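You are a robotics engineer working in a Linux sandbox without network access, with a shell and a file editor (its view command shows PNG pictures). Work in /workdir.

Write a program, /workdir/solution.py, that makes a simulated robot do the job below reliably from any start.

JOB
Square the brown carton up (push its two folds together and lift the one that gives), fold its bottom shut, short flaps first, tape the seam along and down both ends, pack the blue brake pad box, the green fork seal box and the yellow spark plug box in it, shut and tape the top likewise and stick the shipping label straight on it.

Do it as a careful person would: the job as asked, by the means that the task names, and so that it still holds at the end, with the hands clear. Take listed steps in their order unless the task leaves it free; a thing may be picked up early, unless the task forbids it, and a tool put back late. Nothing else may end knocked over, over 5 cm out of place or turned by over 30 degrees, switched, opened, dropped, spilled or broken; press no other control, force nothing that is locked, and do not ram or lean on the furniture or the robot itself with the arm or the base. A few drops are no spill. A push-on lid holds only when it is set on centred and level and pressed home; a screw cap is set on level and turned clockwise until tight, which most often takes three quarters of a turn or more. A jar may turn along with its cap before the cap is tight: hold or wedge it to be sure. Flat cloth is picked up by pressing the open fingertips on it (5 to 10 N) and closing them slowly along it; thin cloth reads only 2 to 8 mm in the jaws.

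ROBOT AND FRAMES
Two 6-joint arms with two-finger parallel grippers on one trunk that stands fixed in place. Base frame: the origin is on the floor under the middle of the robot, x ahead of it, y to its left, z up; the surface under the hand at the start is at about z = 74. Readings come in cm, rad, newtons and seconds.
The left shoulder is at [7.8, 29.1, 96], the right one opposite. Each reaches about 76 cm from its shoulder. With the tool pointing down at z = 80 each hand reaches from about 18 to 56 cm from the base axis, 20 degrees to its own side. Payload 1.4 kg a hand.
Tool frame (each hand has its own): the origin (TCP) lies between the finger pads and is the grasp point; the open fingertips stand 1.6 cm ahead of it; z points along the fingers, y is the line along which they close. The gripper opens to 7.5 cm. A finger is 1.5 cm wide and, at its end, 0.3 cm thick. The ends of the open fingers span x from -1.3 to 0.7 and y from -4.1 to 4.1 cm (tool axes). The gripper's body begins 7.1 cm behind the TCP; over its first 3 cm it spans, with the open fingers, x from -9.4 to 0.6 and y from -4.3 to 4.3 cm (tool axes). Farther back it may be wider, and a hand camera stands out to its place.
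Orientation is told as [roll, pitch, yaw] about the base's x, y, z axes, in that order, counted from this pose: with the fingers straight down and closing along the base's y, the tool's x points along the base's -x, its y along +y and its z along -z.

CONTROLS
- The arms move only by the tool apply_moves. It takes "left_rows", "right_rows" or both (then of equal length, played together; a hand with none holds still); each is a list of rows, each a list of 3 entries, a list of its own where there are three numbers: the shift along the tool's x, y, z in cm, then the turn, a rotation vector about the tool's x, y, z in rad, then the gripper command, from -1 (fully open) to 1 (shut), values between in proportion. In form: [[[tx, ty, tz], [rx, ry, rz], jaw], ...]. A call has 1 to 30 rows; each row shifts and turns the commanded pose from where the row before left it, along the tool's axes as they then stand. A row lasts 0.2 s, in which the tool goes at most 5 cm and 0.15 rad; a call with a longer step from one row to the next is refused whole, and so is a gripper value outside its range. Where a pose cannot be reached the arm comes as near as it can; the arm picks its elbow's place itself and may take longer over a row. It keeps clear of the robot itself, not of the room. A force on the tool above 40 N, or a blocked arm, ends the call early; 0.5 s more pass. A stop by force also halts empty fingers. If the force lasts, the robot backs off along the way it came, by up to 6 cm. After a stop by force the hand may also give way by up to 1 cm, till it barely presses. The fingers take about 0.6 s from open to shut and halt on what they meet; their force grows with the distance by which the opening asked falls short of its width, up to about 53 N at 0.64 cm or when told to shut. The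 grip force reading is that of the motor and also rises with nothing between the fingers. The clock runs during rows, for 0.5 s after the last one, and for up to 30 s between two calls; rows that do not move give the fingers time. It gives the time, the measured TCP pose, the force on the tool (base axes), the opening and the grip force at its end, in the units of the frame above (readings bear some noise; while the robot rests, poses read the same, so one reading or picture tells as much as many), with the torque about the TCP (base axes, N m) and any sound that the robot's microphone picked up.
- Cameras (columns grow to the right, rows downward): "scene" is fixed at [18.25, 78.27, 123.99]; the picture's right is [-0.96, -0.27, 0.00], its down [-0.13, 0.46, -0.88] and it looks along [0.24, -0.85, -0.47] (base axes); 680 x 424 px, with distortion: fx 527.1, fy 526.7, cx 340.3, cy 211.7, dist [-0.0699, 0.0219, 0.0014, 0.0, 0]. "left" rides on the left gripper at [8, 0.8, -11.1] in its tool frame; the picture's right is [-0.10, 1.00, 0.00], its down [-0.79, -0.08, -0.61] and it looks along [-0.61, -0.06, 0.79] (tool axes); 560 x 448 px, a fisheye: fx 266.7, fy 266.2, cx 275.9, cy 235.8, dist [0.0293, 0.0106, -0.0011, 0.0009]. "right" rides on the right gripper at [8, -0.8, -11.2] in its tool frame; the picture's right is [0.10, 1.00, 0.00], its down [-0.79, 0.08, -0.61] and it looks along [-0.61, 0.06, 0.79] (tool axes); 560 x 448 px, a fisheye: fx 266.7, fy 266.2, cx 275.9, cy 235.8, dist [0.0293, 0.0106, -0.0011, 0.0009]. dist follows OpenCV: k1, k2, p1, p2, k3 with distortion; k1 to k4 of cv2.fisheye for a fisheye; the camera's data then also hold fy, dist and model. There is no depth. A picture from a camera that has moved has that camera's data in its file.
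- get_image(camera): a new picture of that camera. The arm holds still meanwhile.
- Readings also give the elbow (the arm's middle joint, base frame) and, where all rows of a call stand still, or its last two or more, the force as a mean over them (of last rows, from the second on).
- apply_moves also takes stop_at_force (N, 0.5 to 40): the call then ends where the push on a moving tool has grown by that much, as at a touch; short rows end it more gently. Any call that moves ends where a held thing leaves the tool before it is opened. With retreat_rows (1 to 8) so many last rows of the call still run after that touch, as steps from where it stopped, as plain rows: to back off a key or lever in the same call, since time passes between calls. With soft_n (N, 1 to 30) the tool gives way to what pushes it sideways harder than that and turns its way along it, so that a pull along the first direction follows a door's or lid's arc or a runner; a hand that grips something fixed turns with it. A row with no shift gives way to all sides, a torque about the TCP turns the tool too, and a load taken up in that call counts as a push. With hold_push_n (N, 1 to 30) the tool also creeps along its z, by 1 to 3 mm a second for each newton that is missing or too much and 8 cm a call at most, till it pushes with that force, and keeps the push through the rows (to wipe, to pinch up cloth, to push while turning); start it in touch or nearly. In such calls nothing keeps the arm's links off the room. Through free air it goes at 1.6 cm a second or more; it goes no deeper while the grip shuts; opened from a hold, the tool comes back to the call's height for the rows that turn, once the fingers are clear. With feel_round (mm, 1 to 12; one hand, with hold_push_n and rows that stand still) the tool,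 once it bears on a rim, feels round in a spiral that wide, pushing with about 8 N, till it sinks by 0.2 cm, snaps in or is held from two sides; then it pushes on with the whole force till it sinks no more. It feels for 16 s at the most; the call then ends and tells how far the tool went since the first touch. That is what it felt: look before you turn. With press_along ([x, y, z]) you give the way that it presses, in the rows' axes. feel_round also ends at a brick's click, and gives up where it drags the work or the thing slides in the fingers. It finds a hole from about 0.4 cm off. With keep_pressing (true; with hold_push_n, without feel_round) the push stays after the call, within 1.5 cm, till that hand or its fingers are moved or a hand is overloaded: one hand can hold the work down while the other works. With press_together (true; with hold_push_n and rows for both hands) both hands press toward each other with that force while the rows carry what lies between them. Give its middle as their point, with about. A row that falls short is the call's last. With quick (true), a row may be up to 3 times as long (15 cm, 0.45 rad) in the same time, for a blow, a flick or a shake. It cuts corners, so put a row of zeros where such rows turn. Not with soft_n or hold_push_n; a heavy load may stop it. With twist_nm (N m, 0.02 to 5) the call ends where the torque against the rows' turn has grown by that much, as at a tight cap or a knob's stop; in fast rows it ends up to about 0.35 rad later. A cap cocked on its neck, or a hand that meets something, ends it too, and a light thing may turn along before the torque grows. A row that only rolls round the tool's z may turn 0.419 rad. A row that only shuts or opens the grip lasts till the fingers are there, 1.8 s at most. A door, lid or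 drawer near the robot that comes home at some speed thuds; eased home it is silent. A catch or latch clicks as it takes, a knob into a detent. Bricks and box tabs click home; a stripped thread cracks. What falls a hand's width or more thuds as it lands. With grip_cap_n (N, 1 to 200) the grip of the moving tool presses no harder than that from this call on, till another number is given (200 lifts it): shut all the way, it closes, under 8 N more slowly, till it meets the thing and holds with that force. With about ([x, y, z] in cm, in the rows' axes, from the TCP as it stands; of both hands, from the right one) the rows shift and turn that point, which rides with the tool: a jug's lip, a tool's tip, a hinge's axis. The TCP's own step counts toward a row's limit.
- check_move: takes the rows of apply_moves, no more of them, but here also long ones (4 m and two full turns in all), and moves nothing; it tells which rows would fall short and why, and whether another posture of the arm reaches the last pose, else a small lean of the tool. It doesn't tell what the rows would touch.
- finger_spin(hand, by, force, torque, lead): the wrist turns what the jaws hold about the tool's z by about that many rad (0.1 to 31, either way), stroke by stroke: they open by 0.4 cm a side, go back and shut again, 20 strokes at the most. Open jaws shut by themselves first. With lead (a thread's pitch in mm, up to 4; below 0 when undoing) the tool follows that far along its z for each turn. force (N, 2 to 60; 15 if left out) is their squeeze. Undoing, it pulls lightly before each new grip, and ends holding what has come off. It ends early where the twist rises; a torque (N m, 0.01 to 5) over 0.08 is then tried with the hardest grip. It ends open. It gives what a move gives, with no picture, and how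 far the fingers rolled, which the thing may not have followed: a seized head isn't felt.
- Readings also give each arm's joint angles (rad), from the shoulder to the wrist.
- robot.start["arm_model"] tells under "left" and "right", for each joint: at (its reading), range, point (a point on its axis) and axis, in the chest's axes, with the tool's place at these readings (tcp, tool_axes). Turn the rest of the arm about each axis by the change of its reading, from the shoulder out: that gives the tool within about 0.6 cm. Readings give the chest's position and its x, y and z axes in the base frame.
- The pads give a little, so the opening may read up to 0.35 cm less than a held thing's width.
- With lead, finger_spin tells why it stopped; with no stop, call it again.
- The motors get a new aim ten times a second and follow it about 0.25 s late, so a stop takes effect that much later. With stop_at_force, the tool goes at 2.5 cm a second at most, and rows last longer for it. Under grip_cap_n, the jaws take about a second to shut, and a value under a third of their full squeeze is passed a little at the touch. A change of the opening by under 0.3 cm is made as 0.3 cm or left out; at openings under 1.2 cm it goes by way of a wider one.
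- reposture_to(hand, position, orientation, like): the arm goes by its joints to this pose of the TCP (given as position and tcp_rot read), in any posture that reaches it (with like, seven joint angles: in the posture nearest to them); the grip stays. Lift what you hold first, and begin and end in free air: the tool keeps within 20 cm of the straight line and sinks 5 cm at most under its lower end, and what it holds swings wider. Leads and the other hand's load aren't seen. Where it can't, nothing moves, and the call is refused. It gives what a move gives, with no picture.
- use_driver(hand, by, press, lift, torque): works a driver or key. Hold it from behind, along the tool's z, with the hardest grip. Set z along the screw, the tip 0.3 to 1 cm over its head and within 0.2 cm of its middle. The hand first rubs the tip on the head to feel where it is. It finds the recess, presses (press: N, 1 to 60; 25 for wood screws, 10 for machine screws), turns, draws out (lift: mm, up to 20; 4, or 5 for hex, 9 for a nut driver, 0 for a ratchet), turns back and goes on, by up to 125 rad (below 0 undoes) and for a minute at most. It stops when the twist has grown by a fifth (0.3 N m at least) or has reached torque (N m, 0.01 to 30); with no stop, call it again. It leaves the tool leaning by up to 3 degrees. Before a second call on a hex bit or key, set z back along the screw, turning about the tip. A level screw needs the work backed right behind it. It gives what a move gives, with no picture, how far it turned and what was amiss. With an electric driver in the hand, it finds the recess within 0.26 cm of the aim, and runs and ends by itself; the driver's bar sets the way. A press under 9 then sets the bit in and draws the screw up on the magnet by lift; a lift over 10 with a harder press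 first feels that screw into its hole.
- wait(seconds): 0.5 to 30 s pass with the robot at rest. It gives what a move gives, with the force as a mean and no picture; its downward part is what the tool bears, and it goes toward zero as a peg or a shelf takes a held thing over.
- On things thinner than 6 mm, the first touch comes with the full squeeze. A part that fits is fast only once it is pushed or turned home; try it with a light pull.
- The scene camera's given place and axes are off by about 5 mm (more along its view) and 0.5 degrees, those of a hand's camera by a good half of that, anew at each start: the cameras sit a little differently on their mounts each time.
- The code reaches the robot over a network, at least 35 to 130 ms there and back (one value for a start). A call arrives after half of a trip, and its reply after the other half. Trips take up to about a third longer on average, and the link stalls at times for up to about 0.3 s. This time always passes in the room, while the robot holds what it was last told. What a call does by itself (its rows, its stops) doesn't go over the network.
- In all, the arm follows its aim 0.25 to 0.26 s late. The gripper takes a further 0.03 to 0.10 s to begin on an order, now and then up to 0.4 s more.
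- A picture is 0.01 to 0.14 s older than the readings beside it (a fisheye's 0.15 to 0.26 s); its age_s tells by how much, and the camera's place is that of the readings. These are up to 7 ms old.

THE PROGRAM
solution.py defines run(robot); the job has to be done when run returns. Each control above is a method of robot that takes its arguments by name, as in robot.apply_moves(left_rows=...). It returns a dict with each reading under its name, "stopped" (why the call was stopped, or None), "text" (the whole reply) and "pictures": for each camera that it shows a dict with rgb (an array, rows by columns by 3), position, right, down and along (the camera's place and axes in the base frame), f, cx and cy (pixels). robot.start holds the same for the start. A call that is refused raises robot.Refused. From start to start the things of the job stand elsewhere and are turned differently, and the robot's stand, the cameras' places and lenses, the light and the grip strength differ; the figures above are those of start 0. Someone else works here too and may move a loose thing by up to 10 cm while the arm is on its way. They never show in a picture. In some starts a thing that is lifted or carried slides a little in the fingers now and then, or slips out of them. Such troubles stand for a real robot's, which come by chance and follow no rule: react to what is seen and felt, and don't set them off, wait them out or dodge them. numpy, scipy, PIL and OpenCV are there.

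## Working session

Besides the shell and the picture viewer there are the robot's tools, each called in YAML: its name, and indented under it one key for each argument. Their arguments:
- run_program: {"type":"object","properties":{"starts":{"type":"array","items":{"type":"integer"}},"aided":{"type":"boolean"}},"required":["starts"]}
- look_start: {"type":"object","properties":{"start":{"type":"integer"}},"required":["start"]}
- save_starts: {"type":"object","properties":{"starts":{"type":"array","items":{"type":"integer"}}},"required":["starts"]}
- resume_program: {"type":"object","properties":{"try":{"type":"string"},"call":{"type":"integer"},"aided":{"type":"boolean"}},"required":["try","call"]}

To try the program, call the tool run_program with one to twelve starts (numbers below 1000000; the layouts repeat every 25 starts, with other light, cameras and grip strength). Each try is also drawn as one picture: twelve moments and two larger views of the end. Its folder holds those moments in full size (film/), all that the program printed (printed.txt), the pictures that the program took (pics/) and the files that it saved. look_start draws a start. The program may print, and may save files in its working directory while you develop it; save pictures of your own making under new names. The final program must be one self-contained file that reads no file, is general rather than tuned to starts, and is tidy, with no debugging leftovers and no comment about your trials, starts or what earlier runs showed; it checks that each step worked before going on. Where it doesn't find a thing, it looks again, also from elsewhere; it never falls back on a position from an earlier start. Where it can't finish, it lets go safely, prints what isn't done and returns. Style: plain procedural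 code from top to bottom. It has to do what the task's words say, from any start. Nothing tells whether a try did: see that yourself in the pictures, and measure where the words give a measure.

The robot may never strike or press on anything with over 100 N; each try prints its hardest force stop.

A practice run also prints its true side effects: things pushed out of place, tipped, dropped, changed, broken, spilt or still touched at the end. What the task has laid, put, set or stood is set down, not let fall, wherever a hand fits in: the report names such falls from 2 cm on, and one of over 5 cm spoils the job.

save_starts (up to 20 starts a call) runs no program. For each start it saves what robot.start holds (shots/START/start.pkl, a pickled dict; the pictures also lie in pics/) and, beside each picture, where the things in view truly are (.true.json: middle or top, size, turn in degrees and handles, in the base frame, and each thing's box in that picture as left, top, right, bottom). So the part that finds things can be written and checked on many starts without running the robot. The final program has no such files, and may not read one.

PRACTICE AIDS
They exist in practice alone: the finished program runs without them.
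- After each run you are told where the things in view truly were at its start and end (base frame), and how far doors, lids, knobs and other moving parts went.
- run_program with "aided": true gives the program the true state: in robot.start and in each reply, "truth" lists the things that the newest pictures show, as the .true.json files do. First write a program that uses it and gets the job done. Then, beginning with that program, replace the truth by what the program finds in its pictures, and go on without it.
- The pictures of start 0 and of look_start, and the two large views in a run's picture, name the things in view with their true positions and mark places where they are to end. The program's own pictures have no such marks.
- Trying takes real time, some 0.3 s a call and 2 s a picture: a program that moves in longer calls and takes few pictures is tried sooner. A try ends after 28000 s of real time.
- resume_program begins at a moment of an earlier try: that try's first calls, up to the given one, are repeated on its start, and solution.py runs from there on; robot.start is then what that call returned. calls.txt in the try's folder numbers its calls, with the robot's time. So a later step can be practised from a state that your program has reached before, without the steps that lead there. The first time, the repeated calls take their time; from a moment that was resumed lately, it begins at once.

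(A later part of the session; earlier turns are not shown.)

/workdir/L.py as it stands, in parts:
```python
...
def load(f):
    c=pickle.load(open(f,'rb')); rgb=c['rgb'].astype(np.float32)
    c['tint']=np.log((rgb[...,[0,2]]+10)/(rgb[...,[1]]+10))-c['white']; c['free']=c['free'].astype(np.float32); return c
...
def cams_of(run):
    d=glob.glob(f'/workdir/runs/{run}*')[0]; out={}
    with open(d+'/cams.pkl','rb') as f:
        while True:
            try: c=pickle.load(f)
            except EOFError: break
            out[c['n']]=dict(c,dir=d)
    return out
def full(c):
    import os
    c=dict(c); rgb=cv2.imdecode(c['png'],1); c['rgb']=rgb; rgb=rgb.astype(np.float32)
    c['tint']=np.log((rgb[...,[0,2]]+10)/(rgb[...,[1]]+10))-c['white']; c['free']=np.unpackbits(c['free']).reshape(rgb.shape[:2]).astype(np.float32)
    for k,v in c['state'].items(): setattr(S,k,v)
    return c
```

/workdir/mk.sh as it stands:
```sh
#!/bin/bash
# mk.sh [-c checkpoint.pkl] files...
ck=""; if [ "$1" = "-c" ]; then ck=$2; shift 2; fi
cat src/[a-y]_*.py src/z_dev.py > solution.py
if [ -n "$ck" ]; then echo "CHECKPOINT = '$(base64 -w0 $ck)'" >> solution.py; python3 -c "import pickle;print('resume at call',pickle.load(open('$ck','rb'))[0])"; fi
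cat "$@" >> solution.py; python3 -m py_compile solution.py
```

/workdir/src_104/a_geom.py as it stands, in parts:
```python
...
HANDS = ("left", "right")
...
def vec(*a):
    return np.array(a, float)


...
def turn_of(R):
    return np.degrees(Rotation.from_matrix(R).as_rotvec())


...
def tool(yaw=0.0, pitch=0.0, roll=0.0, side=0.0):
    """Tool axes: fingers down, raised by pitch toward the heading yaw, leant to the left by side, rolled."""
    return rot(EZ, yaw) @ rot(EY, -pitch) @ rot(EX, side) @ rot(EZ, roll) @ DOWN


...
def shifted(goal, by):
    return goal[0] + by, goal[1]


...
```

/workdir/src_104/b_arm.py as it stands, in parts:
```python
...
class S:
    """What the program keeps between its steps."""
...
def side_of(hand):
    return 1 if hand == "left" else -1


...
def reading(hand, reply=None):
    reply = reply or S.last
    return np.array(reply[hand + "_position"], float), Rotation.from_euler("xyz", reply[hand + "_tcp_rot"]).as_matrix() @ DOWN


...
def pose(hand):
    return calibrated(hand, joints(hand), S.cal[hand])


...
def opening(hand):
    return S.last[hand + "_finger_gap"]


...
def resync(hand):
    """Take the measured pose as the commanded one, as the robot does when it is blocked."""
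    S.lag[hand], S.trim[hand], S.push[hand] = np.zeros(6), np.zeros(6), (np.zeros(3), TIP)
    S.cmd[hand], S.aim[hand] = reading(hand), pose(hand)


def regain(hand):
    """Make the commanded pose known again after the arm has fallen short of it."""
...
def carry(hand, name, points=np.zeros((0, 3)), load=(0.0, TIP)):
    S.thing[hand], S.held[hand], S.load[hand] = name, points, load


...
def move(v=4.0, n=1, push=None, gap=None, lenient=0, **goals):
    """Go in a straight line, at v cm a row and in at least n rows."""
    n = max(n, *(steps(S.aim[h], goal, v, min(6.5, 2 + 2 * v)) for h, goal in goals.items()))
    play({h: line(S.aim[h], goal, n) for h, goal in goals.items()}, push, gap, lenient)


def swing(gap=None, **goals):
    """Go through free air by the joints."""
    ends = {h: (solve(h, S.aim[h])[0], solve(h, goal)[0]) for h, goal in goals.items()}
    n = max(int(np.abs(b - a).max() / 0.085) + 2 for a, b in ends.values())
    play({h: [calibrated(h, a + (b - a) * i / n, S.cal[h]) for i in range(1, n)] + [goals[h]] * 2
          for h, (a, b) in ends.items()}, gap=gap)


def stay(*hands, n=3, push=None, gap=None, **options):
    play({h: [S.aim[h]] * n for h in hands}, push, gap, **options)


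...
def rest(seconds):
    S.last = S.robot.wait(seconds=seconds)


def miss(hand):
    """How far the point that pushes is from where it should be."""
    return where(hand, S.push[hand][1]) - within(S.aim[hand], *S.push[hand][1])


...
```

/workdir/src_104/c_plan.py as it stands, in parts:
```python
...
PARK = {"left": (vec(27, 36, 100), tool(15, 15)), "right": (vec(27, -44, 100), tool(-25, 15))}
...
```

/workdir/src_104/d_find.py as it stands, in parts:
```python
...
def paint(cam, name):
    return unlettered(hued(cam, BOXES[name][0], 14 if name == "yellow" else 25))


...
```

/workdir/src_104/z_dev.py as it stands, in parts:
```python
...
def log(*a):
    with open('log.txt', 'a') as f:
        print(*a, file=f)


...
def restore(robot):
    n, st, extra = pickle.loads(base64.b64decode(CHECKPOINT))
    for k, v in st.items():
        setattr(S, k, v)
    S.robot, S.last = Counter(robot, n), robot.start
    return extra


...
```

```bash
cd /workdir && cat src/g_tape.py; grep -A75 "checkpoint folded" runs/105_start314/log.txt | tail -n +22 | grep -v "^gun\|^grip" | cut -c1-200 | head -48
```

```text
# ---------------------------------------------------------------- the tape gun

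# The gun is carried about in a grip from behind the handle, but taping needs the reverse grip.
HANDLE = vec(-19.5, 3.2, 0)
WORK_GRIP = (HANDLE, tool(180, -20))
ROLLER, GUN_HIGH = 1.15, TABLE + 2.9
END = LONG / 2 + BOARD + ROLLER
BEAR, NONE = 2.4, (0, 0, 0)


def gripping(gun, grip, up=0.0):
    return within(gun, *grip[0]) + up * EZ, gun[1] @ grip[1]


def in_tool(grip, points):
    return (points - grip[0]) @ grip[1]


def note_gun(x):
    S.spot["gun"], S.room["gun"] = x, carried(upright(*x, GUN_HIGH), GUN)


def seek_gun(x, y):
    """Look for the gun round a place, from elsewhere if need be."""
    S.room.pop("gun", None)
    for turned, reach in ((0, 15), (30, 20), (-20, 24)):
        zone = corners(block((x - reach, x + reach), (y - 0.8 * reach, y + 0.8 * reach), (GUN_HIGH, GUN_HIGH)))
        found = find_gun([watch("right", zone, reach, 12 + reach, turned)], around(x, y, reach + 18))
        if found is not None:
            return note_gun(found)
    raise Trouble("the tape gun was not found")


def locate_gun():
    seek_gun(*within(upright(*S.spot["gun"], 0), -14, 5, 0)[:2])


def hold_gun(grip):
    S.grip = grip
    carry("right", "gun", in_tool(grip, filled([corners(b) for b in GUN], 2.0)), (4.5, in_tool(grip, vec(-13, 4.5, 0))))
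    S.push["right"] = (S.push["right"][0], in_tool(grip, np.zeros(3)))


def take_gun(grip):
    approach("right", gripping(upright(*S.spot["gun"], GUN_HIGH), grip, 6), OPEN)
    cam = look("right")
    x, share = refine([cam], [hued(cam, RED, 17)], GUN_RED, S.spot["gun"], GUN_HIGH)
    log("gun again", x - S.spot["gun"], share)
    if share < 0.35:
        raise Trouble("the tape gun has moved")
    gun = upright(*x, GUN_HIGH)
    move(v=1, right=gripping(gun, grip))
    settle("right")
    if not shut("right", 200, 1.5, 2.8):
        raise Trouble("the tape gun's handle is not between the fingers")
    del S.room["gun"]
    S.spot.setdefault("home", x)
    hold_gun(grip)
    move(v=1, right=gripping(gun, grip, 3)); th('gun', ['right'])


def check_grip():
    """See by its red hub how far the gun has slid in the fingers."""
    cam, (p, R) = look("right"), pose("right")
    Q = R @ S.grip[1].T
    build = lambda x: (carried((p - Q @ (S.grip[0] + (x[0], 0, x[1])), Q), GUN_RED[1:]), [cam])
    x, shares = fit(build, (0, 0), np.zeros(2), (1, 1), [hued(cam, RED, 17)], (40, 25, 12, 6, 4, 4), 0.4)
    log("grip", x, shares)
    if shares[0] > 0.3:
        hold_gun((S.grip[0] + (x[0], 0, x[1]), S.grip[1]))
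    if opening("right") < 1.5 or shares[0] <= 0.3 or np.any(np.abs(S.grip[0] - HANDLE) > (2.5, 1, 0.9)):
        raise Trouble("the tape gun has slipped in the fingers")


def put_gun(x):
    gun, grip = upright(*x, GUN_HIGH), S.grip
    travel("right", gripping(gun, grip, 3))
    settle("right")
    S.push["right"] = (np.zeros(3), S.load["right"][1])
    move(v=0.5, right=gripping(gun, grip), push=dict(right=-5 * EZ)); th('put', ['right'])
    carry("right", None)
    S.push["right"] = (np.zeros(3), TIP)
    stay("right", n=5, gap=dict(right=OPEN))
    move(v=2, right=gripping(gun, grip, 6))
    note_gun(x)


def move_gun(x):
    """Take the gun from behind and set it down at x, y and heading."""
    if not S.thing["right"]:
        locate_gun()
        grip, blocks = lambda p: (HANDLE - max(p[1], 0) * EX, tool(0, p[0])), surroundings("gun")
        ways = list(itertools.product((upright(*S.spot["gun"], GUN_HIGH), upright(*x, GUN_HIGH)), (6, 0)))
        take_gun(grip(decide("take the gun", lambda p: (ease("right", gripping(gun, grip(p), up), blocks, OPEN) for gun, up in ways), (20, 0), (12, 1))))
    put_gun(x)
    locate_gun()
    if norm(S.spot["gun"][:2] - x[:2]) > 3 or abs(wrap(S.spot["gun"][2] - x[2])) > 8:
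        raise Trouble("the tape gun does not lie where it was put")


def gun_rest(flat):
    """A place for the gun out of the carton's way, where it can be taken in either grip."""
    base, blocks = lying(*flat, 2), surroundings("gun", "carton", "table")
    busy = [(within(base, 0, -18, 0), base[1], vec(14, 8, 9))] + [(*upright(*S.spot[k], TABLE), vec(17, 13, 9)) for k in ("work", "turning")]
    points = filled([corners(b) for b in GUN], 3.0)

    def spot(x):
        return vec(*within(upright(*x, 0), *-HANDLE)[:2], x[2])

    def judge(x):
        gun = upright(*spot(x), GUN_HIGH)
        feet = gun[0] + corners(*GUN[:2]) @ gun[1].T
        yield min(feet[:, 0].min() - (flat[0] - 15), feet[:, 1].min() - (flat[1] - 63)) / 2
        yield clearance(gun[0] + points @ gun[1].T, busy + blocks).min() / 4
        for grip, up in itertools.product(((HANDLE, tool(0, 30)), WORK_GRIP), (0, 6)):
            yield ease("right", gripping(gun, grip, up), blocks, OPEN)

    return spot(decide("set the gun down", judge, (flat[0] - 11, flat[1] - 50, 30), (5, 5, 15)))


# ---------------------------------------------------------------- taping

def taping(along, high, lean):
    """The tool's pose with the roller's axis this far along the seam and this high over the carton's top."""
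    u, v = -EZ * cos(lean) - EY * sin(lean), EZ * sin(lean) - EY * cos(lean)
    return world(gripping((along * EY + (TOP + high) * EZ, np.column_stack([u, v, np.cross(u, v)])), S.grip))


def roll(*legs, may_part=False):
    """Take the roller through legs (along, high, lean, force, rows). Where it presses, the left hand, if it is on the carton,
    bears down hard meanwhile. Gives the number of times that the tape was heard to pay out."""
    path, forces = [S.aim["right"]], [S.push["right"][0]]
    for along, high, lean, force, n in legs:
        path += line(path[-1], taping(along, high, lean), n)
        forces += list(np.linspace(forces[-1], way(*force), n + 1)[1:])
    S.heard, light = [], S.push["left"][0]
    if np.any(light) and norm(forces, axis=1).max() > 3:
        hard = light * np.interp(range(len(path) + 7), (-1, 3, len(path) + 2, len(path) + 6), (1, BEAR, BEAR, 1))[:, None]
        play(dict(left=[S.aim["left"]], right=path[:1] * 3 + path + path[-1:] * 4),
             dict(left=hard, right=np.array(forces[:1] * 3 + forces + forces[-1:] * 4)), lenient=1)
    else:
        play(dict(right=path[1:]), dict(right=np.array(forces[1:])), lenient=1)
    G = world((np.zeros(3), np.eye(3)))[1]
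    log('roll', legs[-1][:3], G.T @ miss("right"), np.round(G.T @ S.last['right_contact_force']), G.T @ miss("left"), truth().get('brown carton', {}).get('centre'), trail('left'))
    if "snap" in S.heard and not may_part:
        raise Trouble("the tape parted too soon")
    return S.heard.count("rip")


def tape_end(side, lean, start, stop):
    """Roll the tape onto an end wall between two depths, and note by the roller where the wall then stands."""
    for force in (5.5, 7):
        roll((side * (END + 0.8), -start, lean, NONE, 4))
        settle("right")
        push, along = vec(0, -side * force, 0), side * END
        taken = roll((along, -start, lean, NONE, 2), (along, -start, lean, push, 3), (along, -stop, lean, push, 10), (along, -stop, lean, 2.2 * unit(push), 3), may_part=True)
        note_carton(shifted(S.place, way(0, miss("right") @ way(0, 1, 0), 0)), S.shape)
        roll((along + side * 0.8, -stop, lean, NONE, 4), may_part=True)
        if taken:
            return
    raise Trouble("the tape does not take on an end of the carton")


def press_shut():
    """Press both long flaps down with the left hand astride the seam."""
    pose_at = lambda x, high: world(at(vec(0, 5, TOP + high), tool(-90, x[0]), TIP))
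    blocks = surroundings("carton") + carton_with({FAR: 90, NEAR: 90})
    x = decide("press the flaps shut", lambda x: (ease("left", pose_at(x, high), blocks, OPEN, touching=True) for high in (0, 7)), (25,), (8,))
    approach("left", pose_at(x, 7), OPEN)
    confirm()
    move(v=1, left=pose_at(x, 3.8))
    force = bearable("left", pose_at(x, 0), -9 * EZ)
    move(v=0.4, left=pose_at(x, 1.5), gap=dict(left=6), push=dict(left=0.8 * force), lenient=2); th('p2', ['left'])
    move(v=0.4, left=pose_at(x, 0), gap=dict(left=4.5), push=dict(left=force), lenient=2); th('p3', ['left']); log('force', force)


def lift_left():
    stay("left", push=dict(left=np.zeros(3)))
    move(v=1, left=shifted(S.aim["left"], 4 * EZ - S.aim["left"][1][:, 2]))
    travel("left", PARK["left"])


def steady(tail, lean):
    """Bear on the top beyond the seam with the flanks of the left fingers, leaving the left end free for the gun."""
    pose_at = lambda x, high=0: fingertips(world((vec(x[2], x[3], TOP + high), np.eye(3)))[0], EZ, tool(x[0], x[1]), 2.5)
    guns = [figure("right", taping(*a, lean)) for a in ((END + 1, -tail), (END + 1, ROLLER + 0.6), (END, -1), (9, ROLLER))]
    blocks = surroundings()

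    def judge(x):
        yield (6.4 - x[2]) / 0.8
        yield (9.5 - x[3]) / 2
        yield (x[1] - 62) / 10
        for gun in guns:
            yield ease("left", pose_at(x), blocks, 2.5, gun, True)
            yield ease("left", leading("left", pose_at(x), -8 * BEAR * EZ), ROBOT, 2.5, [part[gun[2] != 1] for part in gun[:2]])
        yield ease("left", pose_at(x, 4), blocks, 2.5, mate("left"), True)

    x = decide("steady the carton", judge, (heading(way(0, -1, 0)) - 35, 76, 5.3, 7), (20, 8, 1, 3))
    approach("left", pose_at(x, 4), 2.5)
    confirm(2.5)
    move(v=0.5, left=pose_at(x), push=dict(left=bearable("left", pose_at(x), -9 * EZ)), lenient=2); th('steady')


def tape(tail, lean=45):
    """Run the gun's roller up the right end, along the seam and down the left end, and pull away to part the tape."""
    if S.thing["right"]:
        put_gun(S.spot["rest"])
    to_work((FAR, NEAR))
    locate_gun()
    take_gun(WORK_GRIP)
    travel("right", taping(-END - 4, -tail, 0))
    press_shut()
    check_grip()
    tape_end(-1, 0, tail, 1.2); th('end', ['left'])
    if miss("left")[2] > 1.3:
        raise Trouble("the long flaps do not shut")
    roll((-END - 0.8, ROLLER + 0.8, 0, NONE, 5), (-10, ROLLER + 0.8, 0, NONE, 6))
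    settle("right")
    down = (0, 0, -6)
    if roll((-10, ROLLER, 0, down, 4), (-2.5, ROLLER, 0, down, 13)) < 2:
        raise Trouble("the tape does not take on the seam")
    note_flaps({FAR: 90, NEAR: 90})
    lift_left()
    roll((4, ROLLER, 25, down, 13)); th('top')
    steady(tail, lean)
    check_grip()
    if not roll((10.2, ROLLER, lean, down, 13), (10.2, ROLLER + 0.7, lean, NONE, 3)):
        raise Trouble("the tape does not take on the seam")
    roll((END + 0.8, ROLLER + 0.7, lean, NONE, 6))
    tape_end(1, lean, 1.2, tail + 0.3); th('end')
    lift_left()
    S.heard = []
    move(v=1, right=taping(END + 10, 1 - tail, lean)); th('cut')
    if "snap" not in S.heard:
        raise Trouble("the tape was not heard to part")
    put_gun(S.spot["rest"])
    survey((FAR, NEAR))
    if min(S.shape[2][FAR], S.shape[2][NEAR]) < 80:
        raise Trouble("the tape does not hold the flaps shut")
    note_flaps({FAR: 90, NEAR: 90})
force [-0.   -0.   -7.83]
roll (-13.3, -5.8, 0) [-1.48  0.38 -0.76] [ 2. -5. -3.] [-0.16  0.64  0.72] [39.3, -25.4, 86.6] 6.6/10
   !! 417 ['6.3/10', '4.4/9'] heard: rip, rip
roll (-12.5, -1.2, 0) [-0.49 -0.02  0.72] [-3. -1. -6.] [-0.18  0.99  0.57] [39.2, -25.2, 86.8] 6.3/10
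roll (-13.3, -1.2, 0) [-0.87  0.61 -0.32] [-2.  4. -6.] [-0.14  0.78  0.52] [39.3, -25.4, 86.7] 6.3/10
end    #418 [39.3, -25.4, 86.7] -58.0 90 bb=90 fb=90 lb=94 rb=93 bt=1 ft=1 lw=88 L[ 42.5 -16.3  92.4] e[-0.5  0.6  0.5] F[-2  1  7] g4.4 d6.3/10
roll (-10, 1.95, 0) [-0.49  0.86 -0.33] [ 2. -3. -2.] [-0.13  0.71  0.51] [39.3, -25.4, 86.6] 6.4/10
   !! 423 ['6.4/10', '1.1/6'] heard: rip, rip, rip
roll (-2.5, 1.15, 0) [ 0.03 -0.03 -0.01] [ 2. -2.  2.] [-0.18  0.73  0.5 ] [39.3, -25.4, 86.6] 6.4/10
   !! 427 ['2.1/3', '1.6/6'] heard: rip, rip, rip
roll (4, 1.15, 25) [-0.    1.83  0.03] [ 1. -0.  0.] [-0.1   0.74  2.09] [39.3, -25.4, 86.6] 2.1/3
top    #427 [39.3, -25.4, 86.6] -58.0 90 bb=90 fb=90 lb=94 rb=93 bt=1 lw=88 L[ 27.1  36.7 100.6] e[-0.5  0.6  2.1] F[1 0 1] g4.4 d2.1/3 R[ 43.  -11.9 112.1] e[0.9 0.7 0.3] F[1 0 0] g2.2 d1.6/6
decide steady the carton [-103.     80.05    5.58    7.52] 0.99
carton [ 0.21 -0.34 -1.17 92.16] [0.95 0.92 0.  ] [0.98 0.98] err [0.02 0.14 0.  ] spread 0.13 sq 87.5
steady #435 [39.3, -25.4, 86.6] -58.0 90 bb=90 fb=90 lb=94 rb=93 bt=1 ft=1 lw=88 L[ 45.4 -11.4  92.7] e[-1.4  0.8 -0. ] F[ 0  3 12] g2.6 d7.1/11 R[ 42.9 -11.9 112.1] e[0.9 0.7 0.3] F[1 0 2] g2.2 d1.6/
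   !! 437 ['7.0/12', '2.7/10'] heard: rip, rip
roll (10.2, 1.8499999999999999, 45) [-0.29  1.48  0.07] [-1. -0. -6.] [-0.75  1.5  -0.06] [39.2, -25.4, 86.6] 7.0/12
roll (13.3, 1.8499999999999999, 45) [-0.17  1.19  0.3 ] [-2. -2. -7.] [-0.76  1.49 -0.05] [39.2, -25.4, 86.6] 7.0/13
   !! 439 ['7.0/13', '1.3/9'] right hand out of reach, approached as far as the arm can: row 4 (row 4: the arm would meet the other arm; short by 0.7 cm and 0.0 rad)
TROUBLE an arm fell short of its way
== tape 5.8
   !! 445 ['1.8/5', '66.8/172'] heard: snap
put    #451 [39.6, -25.4, 86.6] -58.0 90 bb=90 fb=90 lb=94 rb=93 bt=1 ft=1 lw=88 R[ 39.7 -70.5  75.3] e[-0.  -0.3  0.1] F[-3  2  4] g2.2 d1.9/5
carton [ 0.55 -0.33 -0.3  94.44 89.32 92.67] [0.92 0.8  0.73] [0.97 0.99 0.99] err [0.19 0.16 0.  ] spread 0.17 sq 87.5
decide press the flaps shut [47.13] 1.0
carton [-0.39  0.09 -0.24 93.07] [0.95 0.73 0.93] [0.99 0.96 0.87] err [-0.19  0.25  0.  ] spread 0.08 sq 87.5
p2     #485 [39.6, -25.6, 86.6] -59.0 90 bb=90 fb=90 lb=94 rb=93 bt=1 ft=1 lw=88 L[ 42.1 -15.7  92.5] e[-1.5  1.6 -0.9] F[ 2 -1  7] g6.0 d1.9/1
p3     #486 [39.4, -26.0, 86.6] -59.0 90 bb=90 fb=90 lb=94 rb=93 ft=2 lw=88 L[ 42.3 -15.9  92.4] e[-1.3  1.5  0.5] F[-2  3 15] g4.5 d6.5/8
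force [-0.   -0.   -7.61]
roll (-13.3, -5.8, 0) [-0.21 -0.27  1.78] [ 1. -5. -3.] [-0.31  1.9   0.48] [39.4, -26.0, 86.6] 6.5/8
   !! 492 ['6.5/8', '3.6/6'] heard: rip, rip
roll (-12.5, -1.2, 0) [ 0.09 -0.45 -0.83] [-1. -3. -7.] [-0.3   1.91  0.45] [39.4, -26.0, 86.6] 6.5/8
roll (-13.3, -1.2, 0) [ 0.   -0.14  0.  ] [-3.  4. -6.] [-0.3   1.9   0.47] [39.4, -26.1, 86.6] 6.5/8
end    #493 [39.4, -26.1, 86.6] -59.0 90 bb=90 fb=90 lb=94 rb=93 ft=2 lw=88 L[ 42.3 -15.9  92.4] e[-1.2  1.5  0.5] F[-3  6 11] g4.5 d6.5/8
roll (-10, 1.95, 0) [-0.1  -0.49  1.1 ] [ 2. -3. -2.] [-0.3   1.89  0.47] [39.4, -26.1, 86.6] 6.5/8
   !! 498 ['6.5/8', '1.6/3'] heard: rip, rip, rip
roll (-2.5, 1.15, 0) [-1.   -0.73  0.02] [ 1. -3.  2.] [-0.29  1.88  0.45] [39.4, -26.1, 86.6] 6.5/8
   !! 502 ['2.1/3', '1.2/2'] heard: rip, rip
roll (4, 1.15, 25) [-0.9   0.39  0.08] [ 2. -1.  2.] [-0.19  0.62  2.12] [39.5, -26.1, 86.6] 2.1/3
top    #502 [39.5, -26.1, 86.6] -59.0 90 bb=90 fb=90 lb=94 rb=93 ft=2 lw=88 L[ 27.1  36.6 100.6] e[-0.5  0.4  2.1] F[ 2 -1  1] g4.5 d2.1/3 R[ 42.  -13.7 111.7] e[-0.9 -0.2  0.1] F[2 0 2] g2.2 d1.2/2
decide steady the carton [-103.23   80.58    5.63    7.62] 0.93
carton [-0.1  -0.13  0.51 92.69] [1.   0.96 0.25] [0.94 0.97] err [0.09 0.19 0.  ] spread 0.04 sq 87.5
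steady #510 [39.5, -26.1, 86.6] -59.0 90 bb=90 fb=90 lb=94 rb=93 ft=2 lw=88 L[ 45.9 -12.2  92.7] e[-1.2  0.6 -0. ] F[ 0  3 12] g2.4 d7.0/12 R[ 42.  -13.8 111.7] e[-0.9 -0.3  0.1] F[2 1 0] g2.2 d1.2/3
   !! 512 ['7.0/13', '2.2/2'] heard: rip, rip
roll (10.2, 1.8499999999999999, 45) [-0.01 -0.61  1.21] [ 0. -0. -6.] [-0.66  1.18 -0.09] [39.5, -26.1, 86.6] 7.0/13
roll (13.3, 1.8499999999999999, 45) [ 0.49 -0.42  1.45] [-2. -3. -6.] [-0.66  1.17 -0.08] [39.5, -26.1, 86.6] 7.0/13
roll (13.3, -1.2, 45) [ 0.74 -0.37  1.94] [ 1.  1. -3.] [-0.67  1.18 -0.08] [39.5, -26.1, 86.6] 7.0/13
   !! 518 ['6.9/13', '1.1/3'] heard: rip, rip
```

```bash
cd /workdir && grep -H "^top " runs/09[7-9]*/log.txt runs/10*/log.txt | sed -E 's/log.txt:top +#[0-9]+ .* L\[/ L[/' | cut -c1-200; grep -H "^roll (13.3, -1.2\|^roll (13.3, 1.84\|^roll (-13.3, -[45]" runs/09[7-9]*/log.txt runs/10*/log.txt | sed -E 's/log.txt//' | cut -c1-100
```

```text
runs/097_start202/ L[27.9 36.5 98.7] e[0.3 0.4 0.2] F[2 0 1] g4.5 d1.0/1 R[ 44.3 -15.7 111.5] e[-0.  -0.1 -0.1] F[2 0 2] g2.2 d1.0/1
runs/097_start202/ L[28.3 36.2 98.4] e[ 0.7  0.1 -0.1] F[1 0 1] g4.5 d1.3/2 R[ 44.4 -15.3 104. ] e[-0.2  0.1 -0.2] F[2 0 2] g2.2 d0.9/1
runs/097_start204/ L[27.7 36.4 98.6] e[0.1 0.2 0.1] F[ 2 -1  1] g4.5 d0.8/2 R[ 44.5 -12.5 111.7] e[-0.1  0.2  0.1] F[3 1 2] g2.2 d0.9/1
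runs/098_start205/ L[26.9 36.  98.4] e[-0.7 -0.1 -0.1] F[2 0 1] g4.5 d0.2/2 R[ 39.9 -16.3 111.9] e[-0.6  0.5  0.2] F[2 0 3] g2.2 d1.4/2
runs/100_start213/ L[27.3 36.2 98.4] e[-0.3  0.1 -0.1] F[2 0 1] g4.5 d0.4/1 R[ 40.2 -14.1 111.9] e[-0.3  0.1  0.2] F[ 2 -1  3] g2.2 d1.5/2
runs/105_start308/ L[27.6 36.1 98.8] e[ 0.  -0.1  0.2] F[ 2 -1  0] g4.5 d0.8/1 R[ 40.8 -14.  111.8] e[ 0.2  0.1 -0. ] F[3 0 3] g2.2 d1.0/1
runs/105_start311/ L[28.2 36.3 98.8] e[0.6 0.2 0.3] F[2 0 0] g4.5 d1.3/2 R[ 41.8 -13.9 111.8] e[-0.   0.3  0.1] F[2 1 2] g2.2 d1.0/2
runs/105_start314/ L[ 27.1  36.7 100.6] e[-0.5  0.6  2.1] F[1 0 1] g4.4 d2.1/3 R[ 43.  -11.9 112.1] e[0.9 0.7 0.3] F[1 0 0] g2.2 d1.6/6
runs/105_start314/ L[ 27.1  36.6 100.6] e[-0.5  0.4  2.1] F[ 2 -1  1] g4.5 d2.1/3 R[ 42.  -13.7 111.7] e[-0.9 -0.2  0.1] F[2 0 2] g2.2 d1.2/2
runs/097_start202/:roll (-13.3, -5.8, 0) [0.05 0.52 0.06] [ 3. -4. -3.] [-0.31 -0.64  1.72] [41.8, -
runs/097_start202/:roll (13.3, 1.8499999999999999, 45) [0.32 0.29 0.11] [-2. -3. -5.] [ 0.03 -0.21 -
runs/097_start202/:roll (13.3, -1.2, 45) [0.09 0.18 0.3 ] [ 0. -0. -2.] [ 0.02 -0.22 -0.07] [41.8, -
runs/097_start202/:roll (-13.3, -4.9, 0) [-0.02  0.7  -0.09] [ 2. -4. -4.] [ 0.12 -1.02  0.81] [55.1
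runs/097_start202/:roll (13.3, 1.8499999999999999, 45) [0.06 0.48 0.18] [-2. -3. -5.] [ 0.29 -0.36 -
runs/097_start202/:roll (13.3, -1.2, 45) [0.02 0.55 0.2 ] [ 1. -1. -1.] [ 0.29 -0.37 -0.15] [55.1, -
runs/097_start204/:roll (-13.3, -5.8, 0) [ 0.    0.38 -0.19] [ 3. -4. -3.] [ 0.   -0.59  0.87] [41.9
runs/097_start204/:roll (13.3, 1.8499999999999999, 45) [-0.07  0.04  0.08] [-3. -3. -6.] [-0.13  0.1
runs/097_start204/:roll (13.3, -1.2, 45) [-0.08  0.06  0.37] [ 1. -0. -2.] [-0.11  0.12 -0.37] [41.9
runs/098_start205/:roll (-13.3, -5.8, 0) [0.31 0.7  0.46] [ 1. -4. -3.] [-0.14 -1.02  1.12] [38.7, -
runs/098_start205/:roll (13.3, 1.8499999999999999, 45) [-0.22  0.51  0.44] [-1. -2. -6.] [-0.25 -0.5
runs/098_start205/:roll (13.3, -1.2, 45) [-0.04  0.63  0.88] [-1. -0. -2.] [-0.24 -0.56  0.13] [38.7
runs/100_start213/:roll (-13.3, -5.8, 0) [0.16 0.35 0.31] [ 2. -4. -3.] [-0.32 -0.61  0.94] [40.0, -
runs/100_start213/:roll (13.3, 1.8499999999999999, 45) [-0.01  0.73  0.36] [-1. -2. -6.] [-0.5  -0.2
runs/100_start213/:roll (13.3, -1.2, 45) [-0.13  0.63  0.69] [-1. -1. -2.] [-0.5  -0.22  0.1 ] [40.0
runs/105_start308/:roll (-13.3, -5.8, 0) [0.01 0.2  0.03] [ 1. -4. -3.] [-0.29 -0.39  1.02] [39.0, -
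runs/105_start308/:roll (13.3, 1.8499999999999999, 45) [ 0.15  0.01 -0.05] [-2. -2. -7.] [-0.05 -0.2
runs/105_start308/:roll (13.3, -1.2, 45) [0.23 0.2  0.19] [-1. -1. -2.] [-0.06 -0.25  0.12] [39.0, -
runs/105_start311/:roll (-13.3, -5.8, 0) [0.16 0.24 0.33] [ 2. -5. -4.] [ 0.13 -0.57  0.94] [39.0, -
runs/105_start311/:roll (13.3, 1.8499999999999999, 45) [ 0.16  0.13 -0.01] [-2. -2. -6.] [ 0.26 -0.5
runs/105_start311/:roll (13.3, -1.2, 45) [0.17 0.15 0.29] [-0. -1. -3.] [ 0.26 -0.57 -0.02] [39.0, -
runs/105_start314/:roll (-13.3, -5.8, 0) [-1.48  0.38 -0.76] [ 2. -5. -3.] [-0.16  0.64  0.72] [39.3
runs/105_start314/:roll (13.3, 1.8499999999999999, 45) [-0.17  1.19  0.3 ] [-2. -2. -7.] [-0.76  1.4
runs/105_start314/:roll (-13.3, -5.8, 0) [-0.21 -0.27  1.78] [ 1. -5. -3.] [-0.31  1.9   0.48] [39.4
runs/105_start314/:roll (13.3, 1.8499999999999999, 45) [ 0.49 -0.42  1.45] [-2. -3. -6.] [-0.66  1.1
runs/105_start314/:roll (13.3, -1.2, 45) [ 0.74 -0.37  1.94] [ 1.  1. -3.] [-0.67  1.18 -0.08] [39.5
```

```bash
cd /workdir && grep -n "" runs/105_start314/calls.txt | sed -n 366,370p; cat > dev/off.py <<'EOF'

def offs(tag):
    out = []
    for goal in (PARK, {h: (vec(40, 25 * side_of(h), 106), tool(0, 35)) for h in HANDS}):
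        swing(**goal); stay(*HANDS)
        out.append({h: (miss(h).round(1), turn_of(pose(h)[1] @ S.aim[h][1].T).round(1)) for h in HANDS})
    log(tag, *[f'{h}: ' + ' '.join(f'{o[h][0]}{o[h][1]}' for o in out) for h in HANDS], sep='\n   ')

def run(robot):
    restore(robot)
    log(S.last['text'][:700])
    for h in HANDS: carry(h, None); resync(h); S.gap[h] = opening(h)
    S.gap['right'] = 0; S.load['right'] = (4.5, vec(-5, 0, 3))
    a = {h: reading(h) for h in HANDS}
    rest(2); log('drift', [(reading(h)[0] - a[h][0]).round(2) for h in HANDS])
    move(v=1, left=shifted(S.aim['left'], vec(-3, 3, 8)), right=shifted(S.aim['right'], vec(0, -5, 8)))
    offs('after resync of both')
    for h in HANDS:
        regain(h); log(S.last['text'][-300:], reading(h)[0] - S.cmd[h][0])
    offs('after regain')
    for h in HANDS:
        regain(h)
    offs('after regain')
EOF
./mk.sh -c runs/105_start314/ck_folded.pkl dev/off.py
```

```text
366:366 643.5 s apply_moves
367:367 645.4 s apply_moves
368:368 646.8 s apply_moves
369:369 648.4 s apply_moves
370:370 649.7 s apply_moves
resume at call 334
```

resume_program:
  try: "runs/105_start314"
  call: 367

```text
start 314: the program crashed; ended at 661 s after 6 calls; force stops 0; side effects: pc gun is still touched; picture: runs/107_start314/film.png
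truly, at the start (base frame, cm): brown carton middle [52.3, -20.9, 74.2], turned -93.0 degrees; blue brake pad box middle [51.0, 21.0, 75.8], turned -7.0 degrees; brown carton inside top [47.9, -20.7, 81.8], turned -93.0 degrees; green fork seal box middle [48.8, 6.3, 75.7], turned -8.0 degrees; yellow spark plug box middle [50.4, 13.5, 75.7], turned -6.0 degrees; shipping label middle [65.0, 8.0, 81.5], turned -86.0 degrees; brown carton left bottom flap middle [44.0, -16.9, 74.8], turned to 0.0 degrees (shut 90.0, open 0.0); brown carton front bottom flap middle [43.4, -20.4, 74.2], turned to 0.0 degrees (shut 90.0, open 0.0); brown carton back bottom flap middle [42.6, -35.4, 75.1], turned to 0.0 degrees (shut 90.0, open 0.0); brown carton left wall middle [52.5, -17.4, 74.8], turned to 2.0 degrees (shut 90.0, open 0.0); brown carton right bottom flap middle [42.8, -38.9, 74.4], turned to -0.0 degrees (shut 90.0, open 0.0); brown carton back wall middle [51.5, -35.9, 75.1], turned to 178.0 degrees (shut 90.0, open 0.0); brown carton left top flap middle [61.0, -17.8, 74.8], turned to 0.0 degrees (shut 90.0, open 0.0); brown carton front top flap middle [61.2, -21.4, 74.2], turned to 0.0 degrees (shut 90.0, open 0.0); brown carton back top flap middle [60.4, -36.3, 75.1], turned to 0.0 degrees (shut 90.0, open 0.0); orange spares tray middle [50.0, 13.6, 74.7], turned -97.0 degrees
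truly, at the end (base frame, cm): brown carton middle [40.4, -27.7, 86.6], turned -57.0 degrees; blue brake pad box middle [51.0, 21.0, 75.8], turned -7.0 degrees; brown carton inside top [46.9, -23.5, 91.1], turned -57.0 degrees; green fork seal box middle [48.8, 6.3, 75.7], turned -8.0 degrees; yellow spark plug box middle [50.4, 13.5, 75.7], turned -6.0 degrees; shipping label middle [65.0, 8.0, 81.5], turned -86.0 degrees; red tape gun middle [37.9, -26.9, 101.9], turned 179.0 degrees; brown carton front bottom flap middle [42.8, -26.2, 94.3], turned to 47.4 degrees (shut 90.0, open 0.0); brown carton back bottom flap middle [51.3, -21.4, 94.3], turned to 47.4 degrees (shut 90.0, open 0.0); brown carton left bottom flap middle [42.9, -17.7, 91.0], turned to 94.3 degrees (shut 90.0, open 0.0); brown carton right bottom flap middle [51.2, -29.9, 91.1], turned to 93.0 degrees (shut 90.0, open 0.0); brown carton left wall middle [41.0, -14.4, 86.6], turned to 87.4 degrees (shut 90.0, open 0.0); brown carton back wall middle [53.7, -19.9, 86.6], turned to 92.6 degrees (shut 90.0, open 0.0); brown carton right wall middle [53.1, -33.2, 86.6], turned to 87.4 degrees (shut 90.0, open 0.0); brown carton front top flap middle [40.5, -27.7, 77.8], turned to 1.1 degrees (shut 90.0, open 0.0); brown carton left top flap middle [41.0, -14.4, 78.2], turned to -0.0 degrees (shut 90.0, open 0.0)
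truly, parts that move: brown carton left bottom flap turns from 90 (shut) to 0 (open) degrees: 0 at the start, 0 to 156.1 on the way, 94.3 at the end; brown carton front bottom flap turns from 90 (shut) to 0 (open) degrees: 0 at the start, -6.8 to 81.7 on the way, 47.4 at the end; brown carton back bottom flap turns from 90 (shut) to 0 (open) degrees: 0 at the start, -4.2 to 81.9 on the way, 47.4 at the end; brown carton left wall turns from 90 (shut) to 0 (open) degrees: 2 at the start, 2 to 135 on the way, 87.4 at the end; brown carton right bottom flap turns from 90 (shut) to 0 (open) degrees: -0 at the start, -0 to 154.3 on the way, 93 at the end; brown carton back wall turns from 90 (shut) to 0 (open) degrees: 178 at the start, 45 to 178 on the way, 92.6 at the end; brown carton left top flap turns from 90 (shut) to 0 (open) degrees: 0 at the start, 0 to 0 on the way, -0 at the end; brown carton front top flap turns from 90 (shut) to 0 (open) degrees: 0 at the start, 0 to 2 on the way, 1.1 at the end
Traceback (most recent call last):
  File "solution.py", line 2401, in run
    offs('after resync of both')
    ~~~~^^^^^^^^^^^^^^^^^^^^^^^^
  File "solution.py", line 2391, in offs
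    log(tag, *[f'{h}: ' + ' '.join(f'{o[h][0]}{o[h][1]}' for o in out) for h in HANDS], sep='\n   ')
    ~~~^^^^^^^^^^^^^^^^^^^^^^^^^^^^^^^^^^^^^^^^^^^^^^^^^^^^^^^^^^^^^^^^^^^^^^^^^^^^^^^^^^^^^^^^^^^^^
TypeError: log() got an unexpected keyword argument 'sep'
```

```bash
cd /workdir && sed -i "s/, sep='\\\\n   ')/)/" dev/off.py && ./mk.sh -c runs/105_start314/ck_folded.pkl dev/off.py; cat runs/107*/log.txt
```

```text
resume at call 334
time: 645.4
left_position: [46.37, -21.64, 95.75]
left_tcp_rot: [-0.052, -1.111, -0.953]
left_contact_force: [0.0, 0.2, 2.9]
left_wrist_torque: [0.0, 0.03, 0.03]
left_finger_gap: 4.48
left_grip_force: 1.3
left_joint angles: [0.88, 0.812, 0.0, 1.15, 0.073, 1.452, -0.033]
left_elbow: [19.49, 13.69, 114.19]
right_position: [58.97, -41.22, 105.21]
right_tcp_rot: [-0.016, -1.189, 0.599]
right_contact_force: [-1.3, -0.7, -2.7]
right_wrist_torque: [0.04, -0.07, 0.03]
right_finger_gap: 2.18
right_grip_force: 55.0
right_joint angles: [-0.426, 0.487, 0.0, 1.3, 0.428, 0.668, -0.539]
right_elbow: [19.1, -35.9, 119.32]
left joints allow a turn about the tool's z of: [1.92, -2.094]
chest position: [0.02, 
drift [array([ 0.02, -0.04,  0.09]), array([-0.1 ,  0.01, -0.26])]
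```

resume_program:
  try: "runs/105_start314"
  call: 367

```text
start 314: the program ran to its end; ended at 680 s after 18 calls; force stops 0; side effects: pc gun is still touched; picture: runs/108_start314/film.png
truly, at the start (base frame, cm): brown carton middle [52.3, -20.9, 74.2], turned -93.0 degrees; blue brake pad box middle [51.0, 21.0, 75.8], turned -7.0 degrees; brown carton inside top [47.9, -20.7, 81.8], turned -93.0 degrees; green fork seal box middle [48.8, 6.3, 75.7], turned -8.0 degrees; yellow spark plug box middle [50.4, 13.5, 75.7], turned -6.0 degrees; shipping label middle [65.0, 8.0, 81.5], turned -86.0 degrees; brown carton left bottom flap middle [44.0, -16.9, 74.8], turned to 0.0 degrees (shut 90.0, open 0.0); brown carton front bottom flap middle [43.4, -20.4, 74.2], turned to 0.0 degrees (shut 90.0, open 0.0); brown carton back bottom flap middle [42.6, -35.4, 75.1], turned to 0.0 degrees (shut 90.0, open 0.0); brown carton left wall middle [52.5, -17.4, 74.8], turned to 2.0 degrees (shut 90.0, open 0.0); brown carton right bottom flap middle [42.8, -38.9, 74.4], turned to -0.0 degrees (shut 90.0, open 0.0); brown carton back wall middle [51.5, -35.9, 75.1], turned to 178.0 degrees (shut 90.0, open 0.0); brown carton left top flap middle [61.0, -17.8, 74.8], turned to 0.0 degrees (shut 90.0, open 0.0); brown carton front top flap middle [61.2, -21.4, 74.2], turned to 0.0 degrees (shut 90.0, open 0.0); brown carton back top flap middle [60.4, -36.3, 75.1], turned to 0.0 degrees (shut 90.0, open 0.0); orange spares tray middle [50.0, 13.6, 74.7], turned -97.0 degrees
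truly, at the end (base frame, cm): brown carton middle [40.4, -27.7, 86.6], turned -57.0 degrees; blue brake pad box middle [51.0, 21.0, 75.8], turned -7.0 degrees; brown carton inside top [46.9, -23.5, 91.1], turned -57.0 degrees; green fork seal box middle [48.8, 6.3, 75.7], turned -8.0 degrees; yellow spark plug box middle [50.4, 13.5, 75.7], turned -6.0 degrees; shipping label middle [65.0, 8.0, 81.5], turned -86.0 degrees; red tape gun middle [37.9, -26.6, 102.5], turned 177.0 degrees; brown carton front bottom flap middle [42.8, -26.2, 94.3], turned to 47.4 degrees (shut 90.0, open 0.0); brown carton back bottom flap middle [51.3, -21.4, 94.3], turned to 47.4 degrees (shut 90.0, open 0.0); brown carton left bottom flap middle [42.9, -17.7, 91.0], turned to 94.3 degrees (shut 90.0, open 0.0); brown carton right bottom flap middle [51.2, -29.9, 91.1], turned to 93.0 degrees (shut 90.0, open 0.0); brown carton left wall middle [41.0, -14.4, 86.6], turned to 87.4 degrees (shut 90.0, open 0.0); brown carton back wall middle [53.7, -19.9, 86.6], turned to 92.6 degrees (shut 90.0, open 0.0); brown carton right wall middle [53.1, -33.2, 86.6], turned to 87.4 degrees (shut 90.0, open 0.0); brown carton front top flap middle [40.5, -27.7, 77.8], turned to 1.1 degrees (shut 90.0, open 0.0); brown carton left top flap middle [41.0, -14.4, 78.2], turned to -0.0 degrees (shut 90.0, open 0.0)
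truly, parts that move: brown carton left bottom flap turns from 90 (shut) to 0 (open) degrees: 0 at the start, 0 to 94.3 on the way, 94.3 at the end; brown carton front bottom flap turns from 90 (shut) to 0 (open) degrees: 0 at the start, 0 to 72.2 on the way, 47.4 at the end; brown carton back bottom flap turns from 90 (shut) to 0 (open) degrees: 0 at the start, 0 to 68.2 on the way, 47.4 at the end; brown carton left wall turns from 90 (shut) to 0 (open) degrees: 2 at the start, 2 to 87.4 on the way, 87.4 at the end; brown carton right bottom flap turns from 90 (shut) to 0 (open) degrees: -0 at the start, -0 to 93 on the way, 93 at the end; brown carton back wall turns from 90 (shut) to 0 (open) degrees: 178 at the start, 92.6 to 178 on the way, 92.6 at the end; brown carton left top flap turns from 90 (shut) to 0 (open) degrees: 0 at the start, 0 to 0 on the way, -0 at the end; brown carton front top flap turns from 90 (shut) to 0 (open) degrees: 0 at the start, 0 to 1.1 on the way, 1.1 at the end
```

```bash
cd /workdir && tail -n +21 runs/108*/log.txt | cut -c1-300
```

```text
after resync of both left: [-0.4  0.5  2.1][ 2.9  1.9 -0. ] [-0.1  0.1  1.1][ 2.9  2.2 -0.2] right: [ 1.4 -0.7  0.1][-1.6 -4.3  0.2] [ 0.8 -0.   0.6][-0.2 -4.8  0.3]
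t_wrist_torque: [0.07, -0.11, 0.02]
right_finger_gap: 2.18
right_grip_force: 55.1
right_joint angles: [0.185, -0.11, 0.0, 1.691, 0.88, 1.702, 0.096]
right_elbow: [5.08, -30.19, 122.19]
chest position: [0.02, -0.01, 96.0]
chest axes: [[1.0, 0.0, 0.0], [0.0, 1.0, 0.0], [0.0, 0.0, 1.0]]
stops so far: 1 [-0.01  0.03  0.01]
t_wrist_torque: [0.07, -0.21, -0.03]
right_finger_gap: 2.18
right_grip_force: 55.0
right_joint angles: [0.183, -0.11, 0.0, 1.693, 0.894, 1.7, 0.096]
right_elbow: [5.08, -30.19, 122.19]
chest position: [0.02, -0.01, 96.0]
chest axes: [[1.0, 0.0, 0.0], [0.0, 1.0, 0.0], [0.0, 0.0, 1.0]]
stops so far: 1 [-0.31 -0.07 -0.2 ]
after regain left: [-0.1 -0.   0.1][-0.  -0.1 -0.1] [-0.1  0.   0.1][-0.1 -0.   0.1] right: [ 1.2 -0.4  0.5][-0.7 -3.   0. ] [0.9 0.2 0.9][ 0.7 -3.1 -0.5]
after regain left: [0.1 0.  0.1][-0.1 -0.1 -0. ] [ 0.2 -0.1  0.1][-0.3 -0.1 -0.1] right: [ 1.  -0.4  0.5][-0.6 -3.1  0.2] [0.9 0.2 1. ][ 0.6 -3.  -0.5]
```

```bash
cd /workdir && python3 - <<'EOF'
exec(open('/workdir/L.py').read())
ims=[]
C=cams_of('105_start314'); ks=[k for k in C if k>690]; print([(k,C[k]['name']) for k in ks])
C1=cams_of('105_start311')
sel=[C1[544]]+[C[k] for k in ks[-3:-1]]
for c in sel:
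    c=full(c); ims.append((c['rgb'][:,:,::-1], cv2.cvtColor(np.uint8(255*paint(c,'green')*c['free']),cv2.COLOR_GRAY2BGR)))
cv2.imwrite('v/a.png',np.vstack([np.hstack([i[k] for i in ims]) for k in (0,1)]))
import pickle; print([k for k in pickle.load(open('shots/0/start.pkl','rb'))])
EOF
```

```text
[(696, 'right'), (712, 'scene'), (713, 'left'), (714, 'right'), (728, 'right'), (732, 'scene'), (733, 'left'), (734, 'right'), (738, 'left'), (742, 'right'), (746, 'left'), (751, 'right')]
['stopped', 'text', 'time', 'left_position', 'left_tcp_rot', 'left_contact_force', 'left_wrist_torque', 'left_finger_gap', 'left_grip_force', 'left_joint angles', 'left_elbow', 'right_position', 'right_tcp_rot', 'right_contact_force', 'right_wrist_torque', 'right_finger_gap', 'right_grip_force', 'right_joint angles', 'right_elbow', 'chest position', 'chest axes', 'pictures', 'arm_model']
```

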